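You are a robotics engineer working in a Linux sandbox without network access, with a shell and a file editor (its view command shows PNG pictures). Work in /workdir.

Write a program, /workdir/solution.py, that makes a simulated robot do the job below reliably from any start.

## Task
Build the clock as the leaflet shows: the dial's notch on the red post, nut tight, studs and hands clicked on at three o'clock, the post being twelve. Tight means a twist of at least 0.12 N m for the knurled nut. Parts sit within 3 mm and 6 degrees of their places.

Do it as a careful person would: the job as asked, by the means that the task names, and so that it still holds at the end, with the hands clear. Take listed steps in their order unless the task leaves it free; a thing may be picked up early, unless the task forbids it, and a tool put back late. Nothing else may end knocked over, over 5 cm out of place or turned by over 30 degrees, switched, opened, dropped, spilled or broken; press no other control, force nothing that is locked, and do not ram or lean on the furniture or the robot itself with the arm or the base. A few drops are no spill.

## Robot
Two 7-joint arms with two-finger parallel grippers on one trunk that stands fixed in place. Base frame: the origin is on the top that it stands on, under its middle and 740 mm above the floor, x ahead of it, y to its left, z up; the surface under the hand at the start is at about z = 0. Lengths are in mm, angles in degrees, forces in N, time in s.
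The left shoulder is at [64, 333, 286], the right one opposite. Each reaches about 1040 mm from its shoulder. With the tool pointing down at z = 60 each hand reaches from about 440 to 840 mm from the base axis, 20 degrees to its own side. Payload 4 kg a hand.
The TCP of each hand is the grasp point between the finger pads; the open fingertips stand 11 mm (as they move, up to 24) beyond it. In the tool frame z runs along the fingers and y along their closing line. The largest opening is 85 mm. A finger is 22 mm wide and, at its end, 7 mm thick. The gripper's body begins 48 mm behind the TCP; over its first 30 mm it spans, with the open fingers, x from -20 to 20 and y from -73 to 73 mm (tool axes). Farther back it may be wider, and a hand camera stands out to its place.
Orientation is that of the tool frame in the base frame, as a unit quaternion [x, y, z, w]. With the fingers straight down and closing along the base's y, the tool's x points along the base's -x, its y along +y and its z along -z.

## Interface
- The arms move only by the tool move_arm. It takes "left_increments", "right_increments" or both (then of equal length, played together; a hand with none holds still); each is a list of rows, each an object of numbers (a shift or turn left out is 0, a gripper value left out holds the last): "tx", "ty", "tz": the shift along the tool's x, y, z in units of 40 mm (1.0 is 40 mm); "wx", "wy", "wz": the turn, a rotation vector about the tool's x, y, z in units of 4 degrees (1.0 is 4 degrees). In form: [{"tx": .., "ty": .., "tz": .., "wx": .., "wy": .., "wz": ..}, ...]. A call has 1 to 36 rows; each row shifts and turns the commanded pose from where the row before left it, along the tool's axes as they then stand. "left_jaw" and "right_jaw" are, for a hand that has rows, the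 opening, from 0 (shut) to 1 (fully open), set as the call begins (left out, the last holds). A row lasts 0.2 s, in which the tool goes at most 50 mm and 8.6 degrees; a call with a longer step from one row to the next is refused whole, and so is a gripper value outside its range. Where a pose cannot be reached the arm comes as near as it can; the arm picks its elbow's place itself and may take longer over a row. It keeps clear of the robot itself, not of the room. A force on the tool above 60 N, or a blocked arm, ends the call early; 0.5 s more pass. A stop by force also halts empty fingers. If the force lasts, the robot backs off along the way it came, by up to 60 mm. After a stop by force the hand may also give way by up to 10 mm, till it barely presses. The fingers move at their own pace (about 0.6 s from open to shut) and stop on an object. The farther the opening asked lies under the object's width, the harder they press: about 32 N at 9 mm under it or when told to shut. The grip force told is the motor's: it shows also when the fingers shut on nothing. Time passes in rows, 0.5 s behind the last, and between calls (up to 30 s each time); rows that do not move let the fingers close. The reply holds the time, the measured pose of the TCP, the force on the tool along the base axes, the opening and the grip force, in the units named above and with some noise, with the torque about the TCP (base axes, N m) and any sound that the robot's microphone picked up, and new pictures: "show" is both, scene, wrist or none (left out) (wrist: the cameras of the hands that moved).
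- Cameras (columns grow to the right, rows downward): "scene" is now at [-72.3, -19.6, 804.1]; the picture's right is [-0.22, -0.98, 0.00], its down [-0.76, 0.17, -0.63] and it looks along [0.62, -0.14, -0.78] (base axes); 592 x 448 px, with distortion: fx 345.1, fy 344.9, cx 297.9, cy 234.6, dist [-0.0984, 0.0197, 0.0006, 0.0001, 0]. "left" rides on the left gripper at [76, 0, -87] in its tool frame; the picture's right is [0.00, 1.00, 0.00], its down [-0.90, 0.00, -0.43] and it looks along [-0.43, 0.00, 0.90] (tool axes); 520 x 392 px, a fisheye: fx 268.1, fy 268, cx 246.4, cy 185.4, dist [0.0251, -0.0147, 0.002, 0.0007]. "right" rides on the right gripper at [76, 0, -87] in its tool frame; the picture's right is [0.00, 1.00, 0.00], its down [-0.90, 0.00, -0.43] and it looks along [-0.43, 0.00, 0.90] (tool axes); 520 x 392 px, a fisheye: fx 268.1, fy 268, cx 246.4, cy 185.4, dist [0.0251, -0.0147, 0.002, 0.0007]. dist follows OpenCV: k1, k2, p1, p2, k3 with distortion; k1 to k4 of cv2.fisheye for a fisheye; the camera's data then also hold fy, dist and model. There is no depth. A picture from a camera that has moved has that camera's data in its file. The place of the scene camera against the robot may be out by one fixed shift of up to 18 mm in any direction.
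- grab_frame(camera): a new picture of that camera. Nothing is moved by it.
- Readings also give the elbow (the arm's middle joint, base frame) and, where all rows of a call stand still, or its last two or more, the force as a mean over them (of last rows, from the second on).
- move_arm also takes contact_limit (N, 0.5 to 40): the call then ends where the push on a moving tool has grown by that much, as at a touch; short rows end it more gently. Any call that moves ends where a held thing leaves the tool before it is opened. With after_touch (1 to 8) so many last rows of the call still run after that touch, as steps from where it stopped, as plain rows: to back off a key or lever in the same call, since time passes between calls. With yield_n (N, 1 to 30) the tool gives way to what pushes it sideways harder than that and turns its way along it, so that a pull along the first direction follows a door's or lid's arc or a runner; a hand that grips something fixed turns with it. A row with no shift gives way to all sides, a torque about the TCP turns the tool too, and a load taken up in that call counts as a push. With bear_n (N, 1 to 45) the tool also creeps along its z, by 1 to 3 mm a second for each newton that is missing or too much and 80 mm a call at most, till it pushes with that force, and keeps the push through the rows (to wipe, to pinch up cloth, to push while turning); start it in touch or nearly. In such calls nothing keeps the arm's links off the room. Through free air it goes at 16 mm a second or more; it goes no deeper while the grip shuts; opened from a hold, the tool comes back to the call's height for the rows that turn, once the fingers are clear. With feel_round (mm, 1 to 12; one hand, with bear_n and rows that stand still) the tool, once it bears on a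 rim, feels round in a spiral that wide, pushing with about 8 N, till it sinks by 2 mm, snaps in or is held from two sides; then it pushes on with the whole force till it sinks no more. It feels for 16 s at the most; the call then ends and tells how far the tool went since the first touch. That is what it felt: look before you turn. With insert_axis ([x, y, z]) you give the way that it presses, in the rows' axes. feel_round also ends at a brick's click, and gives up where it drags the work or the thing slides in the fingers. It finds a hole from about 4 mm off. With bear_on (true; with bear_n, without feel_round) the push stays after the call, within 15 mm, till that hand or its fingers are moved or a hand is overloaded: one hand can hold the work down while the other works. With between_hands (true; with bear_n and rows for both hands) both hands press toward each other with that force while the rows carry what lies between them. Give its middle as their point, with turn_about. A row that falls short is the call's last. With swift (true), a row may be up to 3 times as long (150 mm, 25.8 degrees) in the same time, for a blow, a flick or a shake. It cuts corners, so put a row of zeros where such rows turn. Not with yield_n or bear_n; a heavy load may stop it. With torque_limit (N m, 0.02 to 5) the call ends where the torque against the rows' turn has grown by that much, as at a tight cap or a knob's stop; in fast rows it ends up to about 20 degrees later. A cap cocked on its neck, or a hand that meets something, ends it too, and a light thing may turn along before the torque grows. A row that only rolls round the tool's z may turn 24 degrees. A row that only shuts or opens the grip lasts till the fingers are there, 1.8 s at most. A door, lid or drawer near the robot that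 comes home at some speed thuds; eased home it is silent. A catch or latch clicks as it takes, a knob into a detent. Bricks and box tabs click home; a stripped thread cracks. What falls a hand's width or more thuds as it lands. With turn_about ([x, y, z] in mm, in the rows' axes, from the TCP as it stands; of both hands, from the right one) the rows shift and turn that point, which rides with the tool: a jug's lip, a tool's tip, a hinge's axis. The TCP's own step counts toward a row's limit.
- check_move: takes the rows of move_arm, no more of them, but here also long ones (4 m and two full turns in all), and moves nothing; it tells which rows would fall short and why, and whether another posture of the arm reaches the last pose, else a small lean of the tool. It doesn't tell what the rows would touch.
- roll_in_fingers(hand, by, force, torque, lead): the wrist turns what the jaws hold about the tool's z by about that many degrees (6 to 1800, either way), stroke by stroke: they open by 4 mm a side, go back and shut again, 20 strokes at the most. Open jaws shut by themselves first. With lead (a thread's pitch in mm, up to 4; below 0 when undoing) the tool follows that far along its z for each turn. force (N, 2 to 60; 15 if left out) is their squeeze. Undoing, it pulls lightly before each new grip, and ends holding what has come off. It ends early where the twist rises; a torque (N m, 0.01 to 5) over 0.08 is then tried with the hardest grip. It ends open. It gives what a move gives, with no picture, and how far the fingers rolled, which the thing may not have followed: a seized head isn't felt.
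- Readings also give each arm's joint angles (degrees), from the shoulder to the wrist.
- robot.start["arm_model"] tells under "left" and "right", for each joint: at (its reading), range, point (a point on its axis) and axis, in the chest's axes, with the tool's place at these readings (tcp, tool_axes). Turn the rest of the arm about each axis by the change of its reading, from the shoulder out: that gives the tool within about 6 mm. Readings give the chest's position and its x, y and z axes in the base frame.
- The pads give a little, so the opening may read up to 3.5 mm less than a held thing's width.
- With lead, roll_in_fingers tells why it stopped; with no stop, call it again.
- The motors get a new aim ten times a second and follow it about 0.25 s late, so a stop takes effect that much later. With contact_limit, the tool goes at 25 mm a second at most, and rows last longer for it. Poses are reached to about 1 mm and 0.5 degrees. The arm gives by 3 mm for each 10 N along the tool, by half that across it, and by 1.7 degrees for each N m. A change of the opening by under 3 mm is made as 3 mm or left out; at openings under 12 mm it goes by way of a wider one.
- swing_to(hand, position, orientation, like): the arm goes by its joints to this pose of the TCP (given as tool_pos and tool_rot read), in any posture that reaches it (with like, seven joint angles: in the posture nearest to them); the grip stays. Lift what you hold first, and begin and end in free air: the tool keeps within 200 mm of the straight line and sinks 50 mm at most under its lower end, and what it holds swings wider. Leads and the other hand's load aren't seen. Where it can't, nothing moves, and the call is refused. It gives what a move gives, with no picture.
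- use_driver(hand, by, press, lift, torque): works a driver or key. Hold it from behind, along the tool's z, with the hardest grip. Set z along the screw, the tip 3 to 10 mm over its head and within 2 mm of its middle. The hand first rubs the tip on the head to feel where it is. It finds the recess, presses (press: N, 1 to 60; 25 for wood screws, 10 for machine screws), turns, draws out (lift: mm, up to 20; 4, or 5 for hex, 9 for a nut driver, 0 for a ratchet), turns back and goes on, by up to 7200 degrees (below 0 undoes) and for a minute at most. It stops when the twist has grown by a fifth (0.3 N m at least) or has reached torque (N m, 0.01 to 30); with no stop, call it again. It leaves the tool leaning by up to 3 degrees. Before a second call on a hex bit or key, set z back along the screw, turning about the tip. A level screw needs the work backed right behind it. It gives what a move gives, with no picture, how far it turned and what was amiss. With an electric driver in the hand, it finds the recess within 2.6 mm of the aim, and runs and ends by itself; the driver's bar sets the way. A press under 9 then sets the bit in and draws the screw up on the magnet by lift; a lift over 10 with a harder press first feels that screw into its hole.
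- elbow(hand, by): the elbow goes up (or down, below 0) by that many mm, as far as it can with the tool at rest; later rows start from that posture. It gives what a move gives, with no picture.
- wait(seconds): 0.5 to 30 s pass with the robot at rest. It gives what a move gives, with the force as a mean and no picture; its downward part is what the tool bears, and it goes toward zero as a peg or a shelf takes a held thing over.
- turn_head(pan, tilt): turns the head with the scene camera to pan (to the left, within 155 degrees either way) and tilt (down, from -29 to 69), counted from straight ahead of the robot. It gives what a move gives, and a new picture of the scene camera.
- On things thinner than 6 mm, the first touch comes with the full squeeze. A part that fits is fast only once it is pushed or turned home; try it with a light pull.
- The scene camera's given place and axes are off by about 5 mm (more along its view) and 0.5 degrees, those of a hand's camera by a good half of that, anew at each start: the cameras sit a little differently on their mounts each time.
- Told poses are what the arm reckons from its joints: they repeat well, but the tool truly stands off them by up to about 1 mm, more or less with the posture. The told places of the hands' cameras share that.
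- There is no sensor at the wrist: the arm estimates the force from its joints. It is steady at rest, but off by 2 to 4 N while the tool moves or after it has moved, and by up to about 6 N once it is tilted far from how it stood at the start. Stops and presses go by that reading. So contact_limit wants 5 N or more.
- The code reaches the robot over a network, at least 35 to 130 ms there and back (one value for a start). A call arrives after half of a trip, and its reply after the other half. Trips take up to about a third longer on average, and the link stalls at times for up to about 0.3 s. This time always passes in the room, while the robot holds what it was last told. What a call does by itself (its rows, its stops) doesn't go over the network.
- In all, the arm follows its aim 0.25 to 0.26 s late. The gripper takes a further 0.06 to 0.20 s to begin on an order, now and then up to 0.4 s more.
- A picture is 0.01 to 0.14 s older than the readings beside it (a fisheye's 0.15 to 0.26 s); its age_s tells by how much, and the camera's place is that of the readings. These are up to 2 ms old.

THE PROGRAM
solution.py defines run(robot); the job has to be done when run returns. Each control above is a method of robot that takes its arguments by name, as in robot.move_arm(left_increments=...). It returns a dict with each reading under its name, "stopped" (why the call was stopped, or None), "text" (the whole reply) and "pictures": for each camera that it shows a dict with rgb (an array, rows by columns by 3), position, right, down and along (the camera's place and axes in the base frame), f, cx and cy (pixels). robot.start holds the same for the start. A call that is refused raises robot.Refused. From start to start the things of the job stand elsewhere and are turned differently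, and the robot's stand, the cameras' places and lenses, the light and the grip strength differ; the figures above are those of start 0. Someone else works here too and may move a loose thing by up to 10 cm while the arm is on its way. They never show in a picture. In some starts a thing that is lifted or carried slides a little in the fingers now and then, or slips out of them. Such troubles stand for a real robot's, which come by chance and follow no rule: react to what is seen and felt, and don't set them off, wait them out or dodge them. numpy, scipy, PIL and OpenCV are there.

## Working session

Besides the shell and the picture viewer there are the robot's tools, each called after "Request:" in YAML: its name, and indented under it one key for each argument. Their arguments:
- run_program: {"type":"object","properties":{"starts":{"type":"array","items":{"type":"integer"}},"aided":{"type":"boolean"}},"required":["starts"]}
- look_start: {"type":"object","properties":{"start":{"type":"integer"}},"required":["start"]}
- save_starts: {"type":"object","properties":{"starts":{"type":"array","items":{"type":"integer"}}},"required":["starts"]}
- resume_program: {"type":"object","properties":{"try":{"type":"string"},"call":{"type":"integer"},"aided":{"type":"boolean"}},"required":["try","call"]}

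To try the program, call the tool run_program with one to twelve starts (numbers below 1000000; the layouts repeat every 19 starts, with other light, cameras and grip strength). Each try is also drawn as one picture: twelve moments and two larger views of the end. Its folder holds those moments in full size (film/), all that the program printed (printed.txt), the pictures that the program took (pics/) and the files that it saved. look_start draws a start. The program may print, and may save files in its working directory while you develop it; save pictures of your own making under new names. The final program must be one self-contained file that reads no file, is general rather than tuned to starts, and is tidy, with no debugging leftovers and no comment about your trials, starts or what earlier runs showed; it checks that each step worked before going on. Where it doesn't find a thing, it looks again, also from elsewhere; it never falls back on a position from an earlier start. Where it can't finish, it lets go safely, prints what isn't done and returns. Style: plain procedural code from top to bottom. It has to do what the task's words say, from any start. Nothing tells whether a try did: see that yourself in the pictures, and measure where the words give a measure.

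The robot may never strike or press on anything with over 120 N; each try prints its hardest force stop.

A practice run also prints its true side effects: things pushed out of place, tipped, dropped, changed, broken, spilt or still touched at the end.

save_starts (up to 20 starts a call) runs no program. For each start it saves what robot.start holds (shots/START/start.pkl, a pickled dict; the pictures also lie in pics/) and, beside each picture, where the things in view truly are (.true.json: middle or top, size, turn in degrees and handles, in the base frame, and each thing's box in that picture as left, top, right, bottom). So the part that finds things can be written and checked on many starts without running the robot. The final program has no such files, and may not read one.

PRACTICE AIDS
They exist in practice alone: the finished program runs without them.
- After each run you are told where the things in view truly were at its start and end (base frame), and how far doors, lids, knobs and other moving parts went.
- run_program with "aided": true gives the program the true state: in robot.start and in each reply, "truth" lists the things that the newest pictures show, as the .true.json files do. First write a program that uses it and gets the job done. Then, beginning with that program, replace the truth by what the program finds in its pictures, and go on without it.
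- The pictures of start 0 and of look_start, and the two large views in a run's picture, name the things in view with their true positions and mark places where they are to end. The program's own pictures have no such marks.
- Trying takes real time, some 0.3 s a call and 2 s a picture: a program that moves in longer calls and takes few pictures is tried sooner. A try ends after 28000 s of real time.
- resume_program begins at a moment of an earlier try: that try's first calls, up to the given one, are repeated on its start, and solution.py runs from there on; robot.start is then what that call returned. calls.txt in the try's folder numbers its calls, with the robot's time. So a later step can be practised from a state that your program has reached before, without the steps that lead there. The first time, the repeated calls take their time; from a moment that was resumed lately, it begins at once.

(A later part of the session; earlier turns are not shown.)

```bash
cd /workdir && cat src/e_grasp.py src/h_turn.py
```

```text
# ---------------------------------------------------------------- picking up and putting down

# How far along the fingers' width a small part may be taken from their middle, the best first.
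SLIDES = (0, -3, 3, -5, 5, -7, 7, -8, 8, -11, 11, -16, 16, -22, 22)


def slab(half_x, half_y, z):
    """Points along the edge of a block's top, and as far inwards as a finger beside a part could stand."""
    return np.vstack([box(half_x - inset, half_y - inset, z, spacing=3) for inset in range(0, min(half_y, 14), 2)])


def fixed_obstacles(with_hands=True):
    """Points on the tops of the fixtures, the jig and what is built on it. The dial tips easily, so it gets a margin."""
    blocks = [BOARD, RACK, BAR] + [(*rest[:4], 24) for rest in HAND_RESTS if with_hands]
    on_board = [slab(half_x, half_y, z) + [x, y, 0, 0, 0] for x, y, half_x, half_y, z in blocks]
    on_jig = [slab(88.5, 82.5, 14) + [6, 0, 0, 0, 0], JIG_RIM, ring(3.5, 69, middle=(RED_POST_RADIUS, 0))]
    if "movement" in known["fitted"]:
        on_jig += [ring(8, 71), ring(2, SHAFT_TOP)]
    if "dial" in known["fitted"]:
        on_jig += [ring(DIAL_RADIUS + margin, 61, count=120) for margin in range(-20, 5, 4)]
        on_jig += [ring(6, 69, middle=HOLE_RADIUS * heading(way)[:2]) for way in known["studded"]]
    return np.vstack([to_base(known["board"], np.vstack(on_board)[:, :3]), to_base(known["jig"], np.vstack(on_jig)[:, :3])])


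def brass_around(views, place, reach):
    """Points on the tops of the brass things round a place: where all views that see a point show brass."""
    brass, sighted = True, False
    for view in views:
        top, seen, points = top_view(view, brassiness(view), place, 15, reach, 1.0)
        brass, sighted = brass & ((top > 0.24) | ~seen), sighted | seen
    solid = cv2.morphologyEx((brass & sighted).astype(np.uint8), cv2.MORPH_OPEN, np.ones((4, 4), np.uint8))
    return points[cv2.dilate(solid, np.ones((3, 3), np.uint8)) > 0] + 4.5 * UP


def clearance(points, position, rotation, inner, opening):
    """The least distance of these points from the gripper, its fingers anywhere between two openings."""
    x, y, z = ((points - position) @ rotation).T
    back, half = tip_reach(inner) - z, opening / 2
    half_x = np.interp(back, [20, 37, 48, 85, 100, 115], [11, 14, 20, 20, 38, 48])
    half_y = np.interp(back, [10, 18, 37, 48, 85, 100, 115], [half + 7.5, half + 14, half + 19, half + 33, 64 + half / 5, 64, 50])
    between = np.minimum(inner / 2 - np.abs(y), 68 - back)
    return float(np.min(np.max([np.abs(x) - half_x, np.abs(y) - half_y, between, -back], 0), initial=50))


def choose_grasp(kind, place, loose, yaws=None, slides=SLIDES, leans=range(0, -31, -6), usable=lambda grip: True):
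    """The freest grasp of a part for which usable(grip) holds, as a grip with the tool's pose and the room round it; or None.

    With a slide of over 8 mm the fingers come down beside the part and move in sideways, nudging loose things off.
    A washer that lies flat is too thin for the fingers' ends, and is pinched lightly with their corners.
    A grasp that has missed before, or whose slanting fingers end too high on the part, counts as having less room."""
    yaws = known["board"][3] + np.arange(0, 360, 10) if yaws is None else yaws
    width, slant, options = PARTS[kind]["width"], turn(turn(UP * place[3]) @ [*place[4:], 0]), []
    on_rest = kind in HANDS and place[2] == HAND_RESTS[0][4]
    fixed, loose = (points[np.hypot(*(points - place[:3]).T[:2]) < 170] for points in (fixed_obstacles(not on_rest), loose))
    depths, squeeze = (-1.5,) if on_rest else PARTS[kind]["tips"], PARTS[kind]["squeeze"]
    if kind in WASHERS and place[2] != BAR[4]:
        leans, depths, slides, squeeze = (-61, -54), (0,), (-7.2,), 2.1
    for lean in leans:
        for (rank, tips), yaw, slide in product(enumerate(depths), yaws, slides):
            rotation, entry = downward(yaw, lean), (slide - 5 * np.sign(slide)) * (abs(slide) > 8 and width < 30)
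            position = (place[:3] + (tips + 11 * np.sin(np.radians(abs(lean)))) * UP + (slide - entry) * heading(yaw)
                        - tip_reach(width) * rotation[:, 2])
            grip = dict(kind=kind, lean=lean, yaw=yaw - place[3], offset=(place[:3] - position) @ rotation, tips=tips,
                        entry=entry * heading(yaw), squeeze=squeeze)
            position, rotation = grip["pose"] = place[:3] + slant @ (position - place[:3]), slant @ rotation
            if not reachable(position, rotation) or not usable(grip):
                continue
            high, crowd = (points[points[:, 2] > place[2] + tips] for points in (fixed, loose))
            misses = sum(apart(place, missed) < 5 and abs(wrap(yaw - missed[3], 180)) < 25 for missed in known["missed"])
            shallow = tips + (11 - np.sign(lean) * (slide - entry)) * np.sin(np.radians(abs(lean))) - max(PARTS[kind]["tips"]) - 2
            for spare in (13, 10) if kind.endswith("movement") else (10, 7, 4.5):
                room = clearance(np.vstack([high, crowd]), position + grip["entry"], rotation, width, width + spare)
                if entry:
                    room = min(room, clearance(high, position, rotation, width, width + spare))
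                room = min(room, 3) - 2 * misses - max(shallow, 0) * (lean > -45)
                merit = (room + 2 * min(room, 1) - 0.15 * abs(slide - slides[0]) - 2 * bool(entry) + 0.25 * spare
                         - 2.5 * rank - 0.002 * abs(roll_of(yaw, place) - roll_now()))
                options.append((merit, dict(grip, room=room, opening=width + spare)))
        if any(grip["room"] > 0 for _, grip in options):
            break
    return max(options, key=lambda option: option[0])[1] if options else None


def holding(grip):
    return -5 < gap() - PARTS[grip["kind"]]["width"] < 2.5 and known["reply"]["right_grip_force"] > 0.6


def loose_around(kind, place, views):
    """Points on the other brass things that lie round a part."""
    width = PARTS[kind]["width"]
    brass = brass_around(views, place, 130 if kind.endswith("washer") else 60 + width / 4)
    own = -2.5 if kind.endswith("rubber washer") else 5.5 if kind == "lying stud" else 2.5
    return brass[np.hypot(*(brass - place[:3]).T[:2]) > width / 2 + own]


def come_over(position, yaw, lean, rotation, opening):
    """Brings the tool to 32 mm over a pose. It comes along its fingers, which may have to pass under the dial.

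    Gives the way back for each mm of height, and the height from which the tool is free."""
    up = rotation[:, 2] / rotation[2, 2] if -45 < lean <= 0 else UP
    rise = max(100 - position[2], 32) if apart(position, known["jig"]) < 150 else 32
    travel(position + rise * up, yaw, lean, height=pose()[0][2], jaw=opening)
    if rise > 32:
        move(position + 32 * up, step=15, still=2)
    return up, rise


def pick_up(grip, place):
    """Takes a part as planned, after a last look at it. False where it has moved or didn't come along.

    The look counts for nothing where it shows the part from below, or where the dial is in the way."""
    kind, (position, rotation), part = grip["kind"], grip["pose"], PARTS[grip["kind"]]
    up, rise = come_over(position, yaw_of(rotation), grip["lean"], rotation, grip["opening"])
    view = look()
    hidden = grip["lean"] > 30 or "dial" in known["fitted"] and place[2] < 50 and on_clock(view, place)
    seen, share = (place, 1.0) if hidden else measure(kind, [view], place, 0.0)
    log("  last look", seen - place, share)
    if share < 0.24 or apart(seen, place) > max(2.5, part["width"] / 14):
        shift((rise - 32) * up, step=15)
        return False
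    error = at(seen - place, 0) / 2
    resting = grip["tips"] == 0
    if approach(position + error + grip["entry"] + resting * 3 * UP, rotation, limit=6, up=up) and grip["entry"].any():
        shift(-grip["entry"], step=2, contact_limit=8)
    if resting:
        if shift(-5.5 * UP, step=0.8, contact_limit=5)["stopped"]:
            shift(-UP, still=1)
    if pose()[0][2] < position[2] + (4.5 if kind.startswith("propped") else 2.5):
        grip["offset"] = (place[:3] + error - pose()[0]) @ pose()[1] * [1, 0, 1]
        set_jaw(part["width"] - grip["squeeze"])
    if not holding(grip):
        set_jaw(grip["opening"])
    here, rotation = known["aim"]["right"]
    follow("right", [(here + 6 * UP + lift * up, rotation) for lift in (0, rise - 4)], step=8)
    known["missed"] = [] if holding(grip) else known["missed"] + [np.r_[place[:3], yaw_of(rotation)]]
    return holding(grip)


def drag_clear(kind, place, loose):
    """Drags a small part under the shut fingertips to where it has room; a hand on its edge crosswise, to lay it flat.

    Where the upright gripper has no room, it leans and presses with the fingertips' corner."""
    points = np.vstack([fixed_obstacles(), loose])
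    points = points[(points[:, 2] > min(place[2], 57) + 2) & (np.hypot(*(points - place[:3]).T[:2]) < 250)]

    def merit(stroke):
        rooms = [np.hypot(*(points - place[:3] - part * stroke).T[:2]).min(initial=50) for part in np.linspace(0.2, 1, 6)]
        edge = to_local(known["board"], place[:3] + stroke)[1] + BOARD[3] - 25
        return 3 * min(min(rooms) - PARTS[kind]["width"] / 2, 2) + rooms[-1] / 4 + min(edge, 0) - np.linalg.norm(stroke) / 20

    ways = [way for way in range(0, 360, 15) if not kind.startswith("standing") or abs(wrap(way - place[3], 180)) > 50]
    stroke = max((far * heading(way) for far in (25, 45, 70) for way in ways), key=merit)
    height = 2 * PARTS[kind]["outline"][0, 2] if kind.startswith("lying") else PARTS[kind]["outline"][0, 2]
    top, options = place[:3] + height * UP + 4 * heading(angle_of(stroke)) * (not kind.endswith(("stud", "nut"))), []
    for yaw, lean in product(bearing(place) + np.arange(75, 286, 15), (0, -35)):
        rotation = downward(yaw, lean)
        position = top + rotation @ [11 * bool(lean), 0, -tip_reach(0)]
        room = sum(min(clearance(points, position + end, rotation, 0, 0), 5) for end in (STILL, stroke))
        options.append((position, yaw, lean, rotation, room - 4 * bool(lean) + 100 * reachable(position, rotation)))
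    position, yaw, lean, rotation, _ = best_of(options)
    log("  drag", stroke, merit(stroke), yaw, lean, _)
    up, rise = come_over(position, yaw, lean, rotation, 0)
    if approach(position + 6 * UP, rotation, (14, 0), limit=5, up=up):
        shift(-14 * UP, step=1, contact_limit=5)
    shift(stroke, step=4, bear_n=6)
    known["aim"]["right"] = pose()
    shift((rise + 3) * up, step=8)
    known["lost"] = place[:3] + stroke / 2


def take(kind, grip, place, loose):
    """Picks a part up, or drags it out of a tight spot first. False where it isn't in the fingers.

    A flat part is dragged as soon as it is cramped or has been missed, a stud or the nut only when both are so."""
    log("  grasp", grip and ({key: np.round(value, 1).tolist() for key, value in grip.items() if key not in ("kind", "pose")}, yaw_of(grip["pose"][1])))
    cramped, missed = grip is None or grip["room"] < 1, len(known["missed"]) > 0
    on_shaft = "movement" in known["fitted"] and apart(place, known["jig"]) < 4
    if kind.endswith(WASHERS + HANDS):
        stuck = not on_shaft and (grip is None or grip["tips"] >= 0) and (cramped or missed)
    else:
        stuck = not kind.endswith("movement") and place[2] < 16 and cramped and missed
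    known["dragged"] = stuck and (grip is None or not known["dragged"])
    if known["dragged"]:
        drag_clear(kind, place, loose)
        return False
    if grip is None:
        raise Trouble("the %s is out of reach" % kind)
    return pick_up(grip, place)


def check_grip(grip, view):
    """Measures how far the held part has slid along the fingers' width, and how far a hand has turned."""
    (position, rotation), kind = view["tool"], grip["kind"]
    place = np.r_[position + rotation @ grip["offset"], yaw_of(rotation) - grip["yaw"]]
    layer, outline, along = PARTS[kind]["layer"], PARTS[kind]["outline"], heading(yaw_of(rotation))
    if kind != "movement":
        view = dict(view, free=np.ones_like(view["free"]))
        between_fingers = np.abs(np.cos(np.radians(outline[:, 3] - grip["yaw"]))) > 0.7
        outline = outline[HUB_POINTS:] if kind in HANDS else outline[between_fingers]
    if kind == "rubber washer":
        outline = outline * [0.95, 0.95, 1, 1, 1]

    def moved(values):
        return place + np.r_[values[0] * along, values[1]]

    def drawing(view, values):
        return draw(view, outline, moved(values))

    image, turns = layer(view), range(-12, 13, 2) if kind in HANDS else [0]
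    start = max(product(np.arange(-7, 7.1, 0.5), turns), key=lambda values: contrast(view, image, outline, moved(values)))
    values, share = fit([view], layer, drawing, start, [3, 6 * (kind in HANDS)], (3, 2, 2))
    log("  in hand", kind, values, share, "true", true_offset(place) @ along)
    if share > 0.3:
        doubt = {"movement": 0.0, "rubber washer": 2.5, "hour hand": 0.0, "minute hand": 0.0}.get(kind, 1.0)
        seen = moved(values * [np.clip((abs(values[0]) - doubt) / 3, 0.25, 1), 1])
        grip["offset"], grip["yaw"] = (seen[:3] - position) @ rotation, yaw_of(rotation) - seen[3]


def seating(grip, seat, ways, margin=0):
    """The tool's pose that puts the held part at a seat, turned one of these ways, both in the clock's axes; or None."""
    for way in ways:
        rotation = downward(known["jig"][3] + way + grip["yaw"], grip["lean"])
        position = to_base(known["jig"], seat) - rotation @ grip["offset"]
        if reachable(position, rotation, margin):
            return position, rotation
    return None


def carry_aside(grip, roll):
    """Carries the held part low over the board to beside the jig, and checks the grip there against the plain board."""
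    here, jig = known["aim"]["right"][0], known["jig"]
    far = apart(here, jig)
    way, distance = (angle_of(here - jig[:3]), min(far, 170)) if far > 100 else (known["board"][3], 170)
    aside = at(jig, TRAVEL_Z) + distance * heading(way)
    if far > 170:
        travel(at(aside, here[2]), bearing(aside) + roll, grip["lean"], height=here[2], still=0)
    if holding(grip):
        travel(aside, bearing(aside) + roll, grip["lean"])
    if holding(grip):
        check_grip(grip, look())


def bring_over(grip, seat, ways):
    """Carries the held part over its seat and measures the jig there. Gives the pose that seats it, or None where it was lost."""
    for attempt in range(4):
        goal = seating(grip, seat, ways, 6) or seating(grip, seat, ways)
        if goal is None:
            raise Trouble("the seat of the %s is out of reach" % grip["kind"])
        if attempt == 0:
            carry_aside(grip, roll_of(yaw_of(goal[1]), goal[0]))
        if holding(grip):
            travel(at(goal[0], TRAVEL_Z), yaw_of(goal[1]), grip["lean"])
        if not holding(grip):
            return None
        if not track_jig(look()):
            find_jig_again(grip["lean"])
            continue
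        way = min(ways, key=lambda way: abs(wrap(known["jig"][3] + way + grip["yaw"] - yaw_of(goal[1]))))
        better = seating(grip, seat, [way], -8)
        if better is not None and apart(better[0], goal[0]) < 12:
            return better
    raise Trouble("the jig doesn't stay in its place")


def fetch(name, hints, seat, ways):
    """Finds a part, picks it up and brings it over its seat. Gives the grip and the pose that seats it, or None."""
    kind, place, views = find(name, hints)
    loose, hints[:] = loose_around(kind, place, views), [place]
    if kind != name:
        hints[:] = [turn_over(kind, place, loose)]
        return None
    round_part = not PARTS[name]["turns"]
    yaws = None if round_part else place[3] + np.arange(0, 360, 180 if name in HANDS else 90)
    slides = {"movement": (0, -6, 6, -12, 12), "hour hand": (0,), "minute hand": (0,)}.get(name, SLIDES)
    grip = choose_grasp(kind, place, loose, yaws, slides,
                        usable=lambda grip: seating(dict(grip, yaw=grip["yaw"] * (not round_part)), seat, ways, 10))
    if not take(kind, grip, place, loose):
        return None
    hints.clear()
    if round_part:
        grip["yaw"] = 0.0
    goal = bring_over(grip, seat, ways)
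    return None if goal is None else (grip, *goal)


def let_go(grip, spare, z):
    """Opens the fingers a little and lifts the tool to the height z."""
    set_jaw(PARTS[grip["kind"]]["width"] + spare)
    move(at(known["aim"]["right"][0], z), step=8, still=2)


# ---------------------------------------------------------------- parts that lie wrong

SWUNG = ("hand", "movement")                    # the parts that take more than a quarter turn to be righted


def spare_hole():
    """The way of the empty hole that studs are stood up in, and which is filled last: towards the rack, and not at the post."""
    empty = [way for way in (90, 180, 270) if way not in known["studded"]] or [0]
    return min(empty, key=lambda way: abs(wrap(known["jig"][3] + way - known["board"][3] + 30)))


def free_spot(grip, lean, rolls, middle, view):
    """The tool's pose that sets the held part down on a free patch of the board, and that patch.

    middle is the point of the part that is to come 7 mm over the board."""
    board, width, options = known["board"], PARTS[grip["kind"]]["width"], []
    obstacles = np.vstack([fixed_obstacles(), brass_around([view], to_base(board, [230, -40, 0]), 170)[::3]])
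    middle = grip["offset"] + middle @ downward(grip["yaw"], grip["lean"])
    for u, v, roll in product(range(130, 200, 15), range(-110, 21, 15), rolls):
        point = to_base(board, [u, v, BOARD[4] + 7])
        rotation = downward(bearing(point) + roll, lean)
        position = point - rotation @ middle
        free = np.hypot(*(obstacles - point).T[:2]).min() - (40 if grip["kind"].endswith(SWUNG) else 22)
        room = min(clearance(obstacles, position, rotation, width, width + 12), free)
        merit = min(room, 10) - abs(v + 50) / 100 - abs(roll - rolls[0]) / 30 + 100 * reachable(position, rotation)
        options.append((merit, position, rotation, point))
    best = max(options, key=lambda option: option[0])
    log("  free spot", best[0], to_local(board, best[3]), yaw_of(best[2]) - bearing(best[3]))
    return best[1:]


def lay_down(grip, lean):
    """Sets the held part down on the board with the tool at this lean; gives the point where it lies.

    A hand or a movement that stays level is laid so that there is room to swing it over.
    One that is swung lands on its far end."""
    kind, rolls, middle = grip["kind"], (105, 117, 90, 75), 4 * UP
    if kind.endswith(SWUNG) and lean == grip["lean"]:
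        rolls, middle = [(255 + grip["yaw"]) % 360], np.array([20 * kind.endswith("hand"), 0, 4])
    elif kind.startswith("upturned"):
        middle = np.array([PARTS[kind]["size"] - 7.5, 0, 1] if kind.endswith("hand") else [19, 0, 9])
    travel(to_base(known["board"], [210, -40, 170]), known["board"][3] + 90)
    position, rotation, point = free_spot(grip, lean, rolls, middle, look())
    travel(position + 35 * UP, yaw_of(rotation), lean)
    if holding(grip):
        approach(position - 1.5 * UP, rotation, (14, 7, 0), limit=5)
        set_jaw(PARTS[kind]["width"] + 4)
        set_jaw(PARTS[kind]["width"] + 10)
        shift(30 * UP, step=6)
    return at(point, BOARD[4])


def stand_stud(grip):
    """Turns a stud that was picked up lying, and drops its pin into the dial's nearest hole; gives that point."""
    seat = HOLE_RADIUS * heading(spare_hole()) + SEAT["stud"] * UP
    upright = dict(kind="stud", lean=-86, yaw=0.0, offset=grip["offset"] + 6 * UP @ grip["pose"][1] + [-4, 0, 0])
    rotation = downward(bearing(to_base(known["jig"], seat)) + 108, upright["lean"])
    travel(to_base(known["jig"], seat + 25 * UP) - rotation @ upright["offset"], yaw_of(rotation), upright["lean"])
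    if holding(grip):
        view = look()
        track_jig(view)
        check_grip(upright, view)
        position = to_base(known["jig"], seat) - rotation @ upright["offset"]
        lower_in(position, rotation, (14, 8, 5, 0))
        log("  stood at", pose()[0] - position)
        set_jaw(20)
        shift(30 * UP, step=6)
    return to_base(known["jig"], seat)


def turn_over(kind, place, loose):
    """Takes a part that lies wrong a step towards lying right, or moves it to where there is room for that.

    A stud or a nut gets a quarter turn; a hand or a movement on its back is swung past the upright.
    Gives the place to look for it at afterwards."""
    def camera_clear(grip):
        return apart(grip["pose"][0] + grip["pose"][1] @ CAMERA, known["jig"]) > 135

    if kind.endswith("washer") or kind.startswith("standing") and kind.endswith("hand"):
        drag_clear(kind, place, loose)
        return place
    first_lean, last_lean = (28, -84) if kind.endswith("hand") else (36, -70) if kind == "upturned movement" else (0, -66)
    if kind.endswith(SWUNG):
        slides = (8 if kind.startswith("upturned") else 0,)
        grip = not kind.startswith("propped") and choose_grasp(kind, place, loose, place[3:4], slides, (first_lean,), camera_clear)
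        plain = choose_grasp(kind, place, loose, place[3] + np.array([0, 180]), (0,))
    else:
        yaws = place[3] + np.arange(0, 360, PARTS[kind]["turns"]) if PARTS[kind]["turns"] else None
        grip = choose_grasp(kind, place, loose, yaws, (-7, -6, -8))
        plain = choose_grasp(kind, place, loose)
    turning = grip and grip["room"] > (1 if kind.endswith(SWUNG) else -0.5)
    if not take(kind, grip if turning else plain, place, loose):
        return place
    if not turning:
        return lay_down(plain, plain["lean"])
    return stand_stud(grip) if kind == "lying stud" else lay_down(grip, last_lean)
```

```bash
cd /workdir && cat src/a_core.py src/y_run.py src/zdev.py
```

```text
"""Builds the poured wall clock in its jig, in the leaflet's order.

Lengths are in mm, angles in degrees, forces in N. A "place" is [x, y, z, yaw] in the base frame.
"""
from itertools import product

import cv2
import numpy as np
from scipy.ndimage import map_coordinates, uniform_filter1d
from scipy.spatial.transform import Rotation

# The robot.
SHOULDER = np.array([60.0, -330.0, 286.0])      # of the right arm, which does the work
WRIST, REACH = 310.0, 715.0                     # TCP to wrist, and shoulder to wrist at most
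POSTURE = [5.0, 20.0, 0.0, 85.0, 0.0, 75.0, 0.0]  # its joint angles with the elbow up and the wrist bent down
CAMERA = np.array([76.0, 0.0, -87.0])           # in the tool's axes
UP, STILL = np.array([0.0, 0.0, 1.0]), np.zeros(3)
TRAVEL_Z = 125.0                                # TCP height at which a held part clears everything on the board

# What is fixed on the board, in the board's axes: middle, half sizes and top.
BOARD, RACK, BAR = (0, 0, 380, 167, 6), (265, -17, 66, 12, 18), (270, -92, 45, 4, 16)
HAND_RESTS = [(204, 61, 31, 7, 18), (214, 116, 41, 7, 18)]
PEDESTAL = (-225, 22, 36)

# The clock in its jig: the height of each part's underside, and the radius of the stud holes and the posts.
SEAT = {"movement": 36.0, "rubber washer": 52.0, "dial": 55.0, "brass washer": 61.0, "nut": 62.6, "stud": 61.0,
        "hour hand": 71.6, "minute hand": 78.1}
JIG_LEVELS = [14.0, 36.0, 43.0, 52.0, 61.0]     # its plate, its nest, its rim, the movement's top and the dial's
BUSH_TOP, SHAFT_TOP = 70.5, 84.5
DIAL_RADIUS, HOLE_RADIUS, RED_POST_RADIUS = 85.0, 68.75, 82.0

# Everything that the program knows while it runs.
known = {}


class Trouble(Exception):
    """A step that cannot be completed."""


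# ---------------------------------------------------------------- geometry

def heading(angle):
    return np.array([np.cos(np.radians(angle)), np.sin(np.radians(angle)), 0.0])


def angle_of(vector):
    return np.degrees(np.arctan2(vector[1], vector[0]))


def wrap(angle, period=360.0):
    return (angle + period / 2) % period - period / 2


def turn(vector):
    """Rotation matrix of a rotation vector in degrees."""
    return Rotation.from_rotvec(vector, degrees=True).as_matrix()


def turn_vector(matrix):
    return Rotation.from_matrix(matrix).as_rotvec(degrees=True)


def at(xy, z):
    return np.array([xy[0], xy[1], z], float)


def apart(a, b):
    return float(np.hypot(a[0] - b[0], a[1] - b[1]))


def to_base(place, points):
    return np.asarray(points, float) @ turn(UP * place[3]).T + place[:3]


def to_local(place, points):
    return (np.asarray(points, float) - place[:3]) @ turn(UP * place[3])


def downward(yaw, lean=0.0):
    """Tool pointing down, its camera looking along yaw, the fingers leaning that way by lean."""
    return turn(UP * yaw) @ turn([0.0, 180.0 - lean, 0.0])


# ---------------------------------------------------------------- moving the arms

def command(name, **arguments):
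    known["reply"] = getattr(known["robot"], name)(**{key: value for key, value in arguments.items() if value is not None})
    heard = str(known["reply"].get("heard", ""))
    known["clicks"] += heard.count("snap") - heard.count("pop")
    if "left the tool" in str(known["reply"]["stopped"]):
        known["lost"] = pose()[0]
    if "on something outside" in str(known["reply"]["stopped"]):
        raise Trouble("the arm has run into something")
    return known["reply"]


def pose(hand="right"):
    reply = known["reply"]
    return np.array(reply[hand + "_tool_pos"], float), Rotation.from_quat(reply[hand + "_tool_rot"]).as_matrix()


def gap(hand="right"):
    return known["reply"][hand + "_finger_gap"]


def force(hand="right"):
    return np.array(known["reply"][hand + "_ft_force"], float)


def tip_reach(opening):
    """How far the fingertips stand beyond the TCP at this opening."""
    return np.sqrt(57.4 ** 2 - (opening / 2 - 5.4) ** 2) - 33.1


def follow(hand, poses, step=45.0, swing=8.0, still=0, jaw=None, **options):
    """Goes through the poses on straight lines, from the pose last commanded."""
    position, rotation = known["aim"][hand]
    rows = []
    for goal, goal_rotation in poses:
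        spin = turn_vector(rotation.T @ goal_rotation)
        rolls_only = np.linalg.norm(goal - position) < 0.01 and np.hypot(*spin[:2]) < 0.01
        count = int(max(np.linalg.norm(goal - position) / step, np.linalg.norm(spin) / (22 if rolls_only else swing))) + 1
        for i in range(count):
            shift = (rotation @ turn(spin * i / count)).T @ (goal - position) / count
            values = np.r_[shift / 40, spin / count / 4]
            rows.append(dict(zip(("tx", "ty", "tz", "wx", "wy", "wz"), map(float, values))))
        position, rotation = np.array(goal, float), goal_rotation
    rows += [{}] * still
    if jaw is not None:
        options[hand + "_jaw"] = float(np.clip(jaw / 85, 0, 1))
    known["aim"][hand] = position, rotation
    for first in range(0, len(rows), 36):
        reply = command("move_arm", **{hand + "_increments": rows[first:first + 36]}, **options)
        if reply["stopped"]:
            known["aim"][hand] = pose(hand)
            break
    return reply


def move(position, rotation=None, hand="right", **options):
    rotation = known["aim"][hand][1] if rotation is None else rotation
    return follow(hand, [(np.array(position, float), rotation)], **options)


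def shift(vector, hand="right", **options):
    return move(known["aim"][hand][0] + vector, None, hand, **options)


def approach(position, rotation, lifts=(14.0, 7.0, 0.0), limit=8, up=UP):
    """Comes down to a pose in steps, taking out after each what the arm is off. False where it touches on the way."""
    trim = np.zeros(3)
    for number, lift in enumerate(lifts):
        goal = position + lift * up
        step = 30 if number == 0 else 2.5
        if move(goal + trim, rotation, step=step, contact_limit=limit if number else None)["stopped"]:
            return False
        trim = np.clip(trim + 0.7 * (goal - pose()[0]) / (1 + 0.4 * number), -2, 2)
    return True


def set_jaw(opening):
    shift(STILL, jaw=opening, still=2)


def yaw_of(rotation):
    return angle_of(rotation[:, 1]) - 90


def bearing(point):
    return angle_of(point[:3] - SHOULDER)


def roll_of(yaw, point):
    """The yaw of a downward tool against its arm; the wrist covers about 15 to 345 of it."""
    return (yaw - bearing(point)) % 360


def roll_now():
    """The tool's roll, with the wrist joint telling which turn of it this is."""
    position, rotation = known["aim"]["right"]
    rough = known["reply"]["right_joint angles"][6] + 170
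    return rough + wrap(roll_of(yaw_of(rotation), position) - rough)


def lean_for(point):
    """The lean that a tool at roll 180 needs to work at a far point."""
    return -float(np.clip((apart(point, SHOULDER) - 680) / 4, 0, 45))


def reachable(position, rotation, margin=0):
    """Whether the right arm can take this pose; a tool that leans far has to come in from the left of its arm."""
    wrist = at(position, max(position[2], 100)) - WRIST * rotation[:, 2]
    middle, spread = (180, 165 - margin) if rotation[2, 2] < -0.8 else (90, 35 - margin / 2)
    return np.linalg.norm(wrist - SHOULDER) < REACH - margin and abs(roll_of(yaw_of(rotation), position) - middle) < spread


def take_posture():
    """Lifts the right hand clear of everything and swings its arm into the working posture."""
    move(at(pose()[0], 370))
    command("swing_to", hand="right", position=[500, -330, 380], orientation=[1, 0, 0, 0], like=POSTURE)
    known["aim"]["right"] = pose()


def travel(position, yaw, lean=0.0, height=TRAVEL_Z, **options):
    """Takes the tool over everything to a new pose, rolling the way that the wrist allows. False where it falls short.

    A tool that leans far is righted before it rolls, so that the wrist doesn't flip over."""
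    if known["reply"]["right_joint angles"][5] < 0 and pose()[1][2, 2] < -0.9:
        take_posture()
    start, rotation = known["aim"]["right"]
    rolls = roll_now(), roll_of(yaw, position)
    leans = np.array([np.degrees(np.arctan2(rotation[:, 2] @ heading(yaw_of(rotation)), -rotation[2, 2])), lean])
    if np.any(leans > -50):
        leans[leans < -50] = 0.0
    a, b = at(start, max(start[2], height)), at(position, max(position[2], height))
    poses = [(a, rotation)] if a[2] > start[2] + 1 else []
    parts = int(max(abs(rolls[1] - rolls[0]) / 30, apart(a, b) / 170)) + 1
    for part in np.arange(int(rotation[2, 2] < -0.65), parts + 1) / parts:
        point = a + (b - a) * part
        poses.append((point, downward(bearing(point) + np.interp(part, [0, 1], rolls), np.interp(part, [0, 1], leans))))
    if leans[1] != lean:
        poses.append((b, downward(yaw, lean)))
    if b[2] > position[2]:
        poses.append((np.array(position, float), downward(yaw, lean)))
    return arrive(poses, **options)


def arrive(poses, still=2, **options):
    """Follows the poses and tells whether the tool got to the last of them."""
    stopped = follow("right", poses, still=still, **options)["stopped"]
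    position, rotation = known["aim"]["right"] = pose()
    goal, goal_rotation = poses[-1]
    return not stopped and np.linalg.norm(position - goal) < 6 and np.linalg.norm(turn_vector(rotation.T @ goal_rotation)) < 3


# ---------------------------------------------------------------- the cameras

def view_of(picture, camera):
    axes = np.array([picture["right"], picture["down"], picture["along"]], float).T
    view = dict(picture, camera=camera, axes=Rotation.from_matrix(axes).as_matrix())
    view["image"] = cv2.GaussianBlur(np.asarray(picture["rgb"], np.float32), (0, 0), 0.6)
    view["free"] = np.ones(view["image"].shape[:2], np.uint8)
    if camera != "scene":
        view["tool"], view["gap"] = pose(camera), gap(camera)
        mask_gripper(view)
    return view


def look(camera="right"):
    return view_of(known["robot"].grab_frame(camera=camera)["pictures"][camera], camera)


def camera_pose(view):
    """The told pose of the camera, corrected by what was measured of its mount."""
    mount = view["mount"] if "mount" in view else known["mount"][view["camera"]]
    return view["position"] + view["axes"] @ mount[:3], view["axes"] @ turn(mount[3:])


def project(view, points):
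    origin, axes = camera_pose(view)
    q, k = (np.asarray(points, float) - origin) @ axes, view["dist"]
    radius = np.maximum(np.hypot(q[..., 0], q[..., 1]), 1e-9)
    if view["model"] == "fisheye":
        bent = np.minimum(np.arctan2(radius, q[..., 2]), 1.6)
        bent = bent * np.polyval([k[3], k[2], k[1], k[0], 1], bent ** 2)
    else:
        bent = np.minimum(radius / np.maximum(q[..., 2], 1e-3), 3.0)
        bent = bent * np.polyval([k[1], k[0], 1], bent ** 2)
    scale = bent / radius
    return np.stack([view["f"] * scale * q[..., 0] + view["cx"], view["fy"] * scale * q[..., 1] + view["cy"]], -1)


def mask_gripper(view):
    """Marks the pixels that the gripper and the lens's rim hide."""
    position, rotation = view["tool"]
    half, tip = view["gap"] / 2, tip_reach(view["gap"])
    hidden = np.zeros_like(view["free"])
    boxes = [(-22, 22, -76, 76, -85, -45)]
    for side in (1, -1):
        boxes.append((-12, 12, side * (half - 1), side * (half + 9), tip - 38, tip + 1))
        boxes.append((-12, 12, side * (half + 5), side * (half + 16), tip - 38, tip - 14))
        boxes.append((-20, 20, side * (half - 1), side * 76, -50, tip - 36))
    for box in boxes:
        corners = np.array(np.meshgrid(*[np.linspace(box[i], box[i + 1], 4) for i in (0, 2, 4)])).reshape(3, -1).T
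        hull = cv2.convexHull(np.round(project(view, corners @ rotation.T + position)).astype(np.int32))
        cv2.fillConvexPoly(hidden, hull, 1)
    rows, columns = np.indices(hidden.shape)
    hidden[np.hypot(columns - view["cx"], rows - view["cy"]) > 285] = 1
    view["free"] = 1 - cv2.dilate(hidden, np.ones((7, 7), np.uint8))


def sample(image, pixels):
    return map_coordinates(image, [pixels[..., 1], pixels[..., 0]], order=1, mode="constant")


def top_view(view, image, middle, z, half, scale):
    """An image of this view as seen on the level z from above: rows along y, columns along x."""
    steps = np.arange(-half, half + scale / 2, scale)
    x, y = np.meshgrid(middle[0] + steps, middle[1] + steps)
    points = np.stack([x, y, np.full_like(x, z)], -1)
    pixels = project(view, points)
    return sample(image, pixels), sample(view["free"].astype(np.float32), pixels) > 0.99, points


def match(view, image, middle, z, reach, scale, pattern, size, yaws=(0,), count=1):
    """The places within reach of a middle where pattern(x, y) lies best on the image, each with how strongly it shows.

    The pattern is +1 where the image should be high and -1 where it should be low, and spreads out by size."""
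    top, seen, points = top_view(view, image, middle, z, reach + size, scale)
    near = np.linalg.norm(points - at(middle, z), axis=2) < reach
    steps = np.arange(-int(size / scale), int(size / scale) + 1) * scale
    x, y = np.meshgrid(steps, steps)
    layers = np.dstack([seen, seen * top]).astype(np.float32)
    best, best_yaw = np.full(top.shape, -9.0), np.zeros(top.shape)
    for yaw in yaws:
        c, s, _ = heading(yaw)
        signs = pattern(c * x + s * y, c * y - s * x)
        score, share = 0.0, 1.0
        for sign in (1, -1):
            kernel = (signs == sign).astype(np.float32) / np.sum(signs == sign)
            weight, total = cv2.split(cv2.filter2D(layers, -1, kernel, borderType=cv2.BORDER_CONSTANT))
            score = score + sign * total / np.maximum(weight, 0.01)
            share = np.minimum(share, weight)
        better = near & (share > 0.55) & (score > best)
        best[better], best_yaw[better] = score[better], yaw
    peaks = []
    for _ in range(count):
        index = np.unravel_index(np.argmax(best), best.shape)
        peaks.append((np.r_[points[index], best_yaw[index]], float(best[index])))
        best[np.linalg.norm(points - points[index], axis=2) < min(size, 30)] = -9.0
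    return peaks


def disc(outer, inner=-np.inf):
    """The signed distance from a disc or a ring."""
    return lambda x, y: np.maximum(np.hypot(x, y) - outer, inner - np.hypot(x, y))


def strip(first, last, half_width):
    """The signed distance from a rectangle that lies along x."""
    return lambda x, y: np.maximum(np.maximum(first - x, x - last), np.abs(y) - half_width)


def rimmed(rim, *shapes):
    """The pattern of a thing made of these shapes: +1 on it and -1 on a rim around it."""
    def pattern(x, y):
        distance = np.min([shape(x, y) for shape in shapes], 0)
        return 2 * (distance < 0) - (distance < rim)

    return pattern




# ---------------------------------------------------------------- the job

ORDER = ("movement", "rubber washer", "dial", "brass washer", "nut", "studs", "hour hand", "minute hand")


def fit_part(name):
    """Does one step of the leaflet and checks it."""
    if name == "movement":
        fit_movement()
    elif name in WASHERS:
        fit_washer(name)
    elif name == "dial":
        fit_dial()
    elif name == "nut":
        fit_nut()
    elif name == "studs":
        fit_studs()
    else:
        fit_hand(name)


def survey():
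    """Moves the left arm out of the way, brings the right one into its working posture and measures the bench."""
    move([330, 220, 380], hand="left")
    take_posture()
    find_board()
    find_jig()
    measure_board()


def withdraw():
    """Sets down on the board whatever the hand still holds, and takes the hand away from the clock."""
    known["aim"]["right"] = pose()
    move(at(pose()[0], max(pose()[0][2], TRAVEL_Z)), step=8)
    if "board" not in known:
        return
    if gap() > 2 and known["reply"]["right_grip_force"] > 2:
        patch = to_base(known["board"], [160, -40, TRAVEL_Z])
        move(patch)
        move(at(patch, 15), step=5, contact_limit=6)
        set_jaw(gap() + 10)
        move(patch, step=8)
    travel(to_base(known["board"], [200, 0, 280]), known["board"][3] + 45, jaw=85)


def run(robot):
    known.clear()
    known.update(robot=robot, reply=robot.start, clicks=0, counted=0, fitted=[], studded=[])
    known["mount"] = {camera: np.zeros(6) for camera in ("right", "scene")}
    known["aim"] = {hand: pose(hand) for hand in ("left", "right")}
    try:
        survey()
        for name in ORDER:
            fit_part(name)
            known["fitted"].append(name)
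        print("The clock is built.")
    except (Trouble, robot.Refused) as trouble:
        print("Stopped: %s. Not done: %s." % (trouble, ", ".join(name for name in ORDER if name not in known["fitted"])))
    try:
        withdraw()
    except (Trouble, robot.Refused) as trouble:
        print("The hand could not be withdrawn: %s." % trouble)
# ---- development hooks
import pickle as _pk, sys as _sys
np.set_printoptions(linewidth=200, suppress=True, precision=2)
_look, _command, _print = look, command, print
_log = open("log.txt", "w")
def log(*a): _print(*a, file=_log, flush=True)
def print(*a): log(*a); _print(*a)
def _state(): return {k: x for k, x in known.items() if k not in ("robot", "reply")}
def _truth(r):
    if "truth" in r: known["truth"] = r["truth"]
def tru(name):
    return [t for t in known.get("truth", []) if t["name"] == name]
def look(camera="right"):
    r = known["robot"].grab_frame(camera=camera); _truth(r)
    v = view_of(r["pictures"][camera], camera)
    n = known["npic"] = known.get("npic", 0) + 1
    d = {k: x for k, x in v.items() if k not in ("image", "free")}
    known["ncall"] = known.get("ncall", 0) + 1
    d["known"] = _state()
    d["who"] = [_sys._getframe(i).f_code.co_name for i in (1, 2)]
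    _pk.dump(d, open("v%03d.pkl" % n, "wb"))
    log("   [%d] pic %d %s %s" % (known["ncall"], n, camera, d["who"]))
    if "truth" in r: open("truth.txt", "a").write("pic %d: %s\n" % (n, "; ".join("%s %s y%s t%s" % (t["name"], t["centre"], t["yaw"], t["tilt"]) for t in r["truth"] if t["name"] not in ("leaflet", "clock work board"))))
    return v
def command(name, **a):
    known["ncall"] = known.get("ncall", 0) + 1
    r = _command(name, **a)
    h = "left" if ("left_increments" in a or a.get("hand") == "left") else "right"
    opts = {k.replace("_increments", "").replace("contact_limit", "cl"): (len(x) if k.endswith("increments") else (round(x, 2) if isinstance(x, float) else x)) for k, x in a.items() if k not in ("position", "orientation", "like") and x is not None}
    extra = {k: x for k, x in r.items() if not k.startswith(("left", "right", "chest", "head", "stopped")) and k not in ("text", "pictures", "t", "stopped", "truth")}
    e = pose(h)[0] - known["aim"][h][0]
    log("   [%d] t%.0f %s%s p%s e%s F%s g%s/%s %s %s" % (known["ncall"], r["t"], "" if name == "move_arm" else name, str(opts).replace("'", ""), r[h + "_tool_pos"], np.round(e, 1), r[h + "_ft_force"], r[h + "_finger_gap"], r[h + "_grip_force"], (r["stopped"] or "")[:250], str(extra)[:500] if extra else ""))
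    open("texts.txt", "a").write("[%d] %s\n" % (known["ncall"], r["text"]))
    return r
def mark(label):
    _pk.dump(_state(), open("state_%s.pkl" % label, "wb")); log("== mark", label, "call", known.get("ncall", 0))
def begin(robot, path=None):
    known.update(robot=robot, reply=robot.start, clicks=0, counted=0, missed=[], dragged=False, fitted=[], studded=[], mount={c: np.zeros(6) for c in ("left", "right", "scene")})
    known["aim"] = {h: pose(h) for h in ("left", "right")}
    _truth(robot.start)
    if path:
        known.update(_pk.loads(path))
def true_offset(place):
    T = [np.array(t["centre"]) - place[:3] for t in known.get("truth", [])]
    return min(T, key=lambda d: np.hypot(*d[:2]) + 0.3 * abs(d[2] - 5)) if T else np.zeros(3)
STEPS = [(n, lambda n=n: fit_part(n)) for n in ORDER]
```

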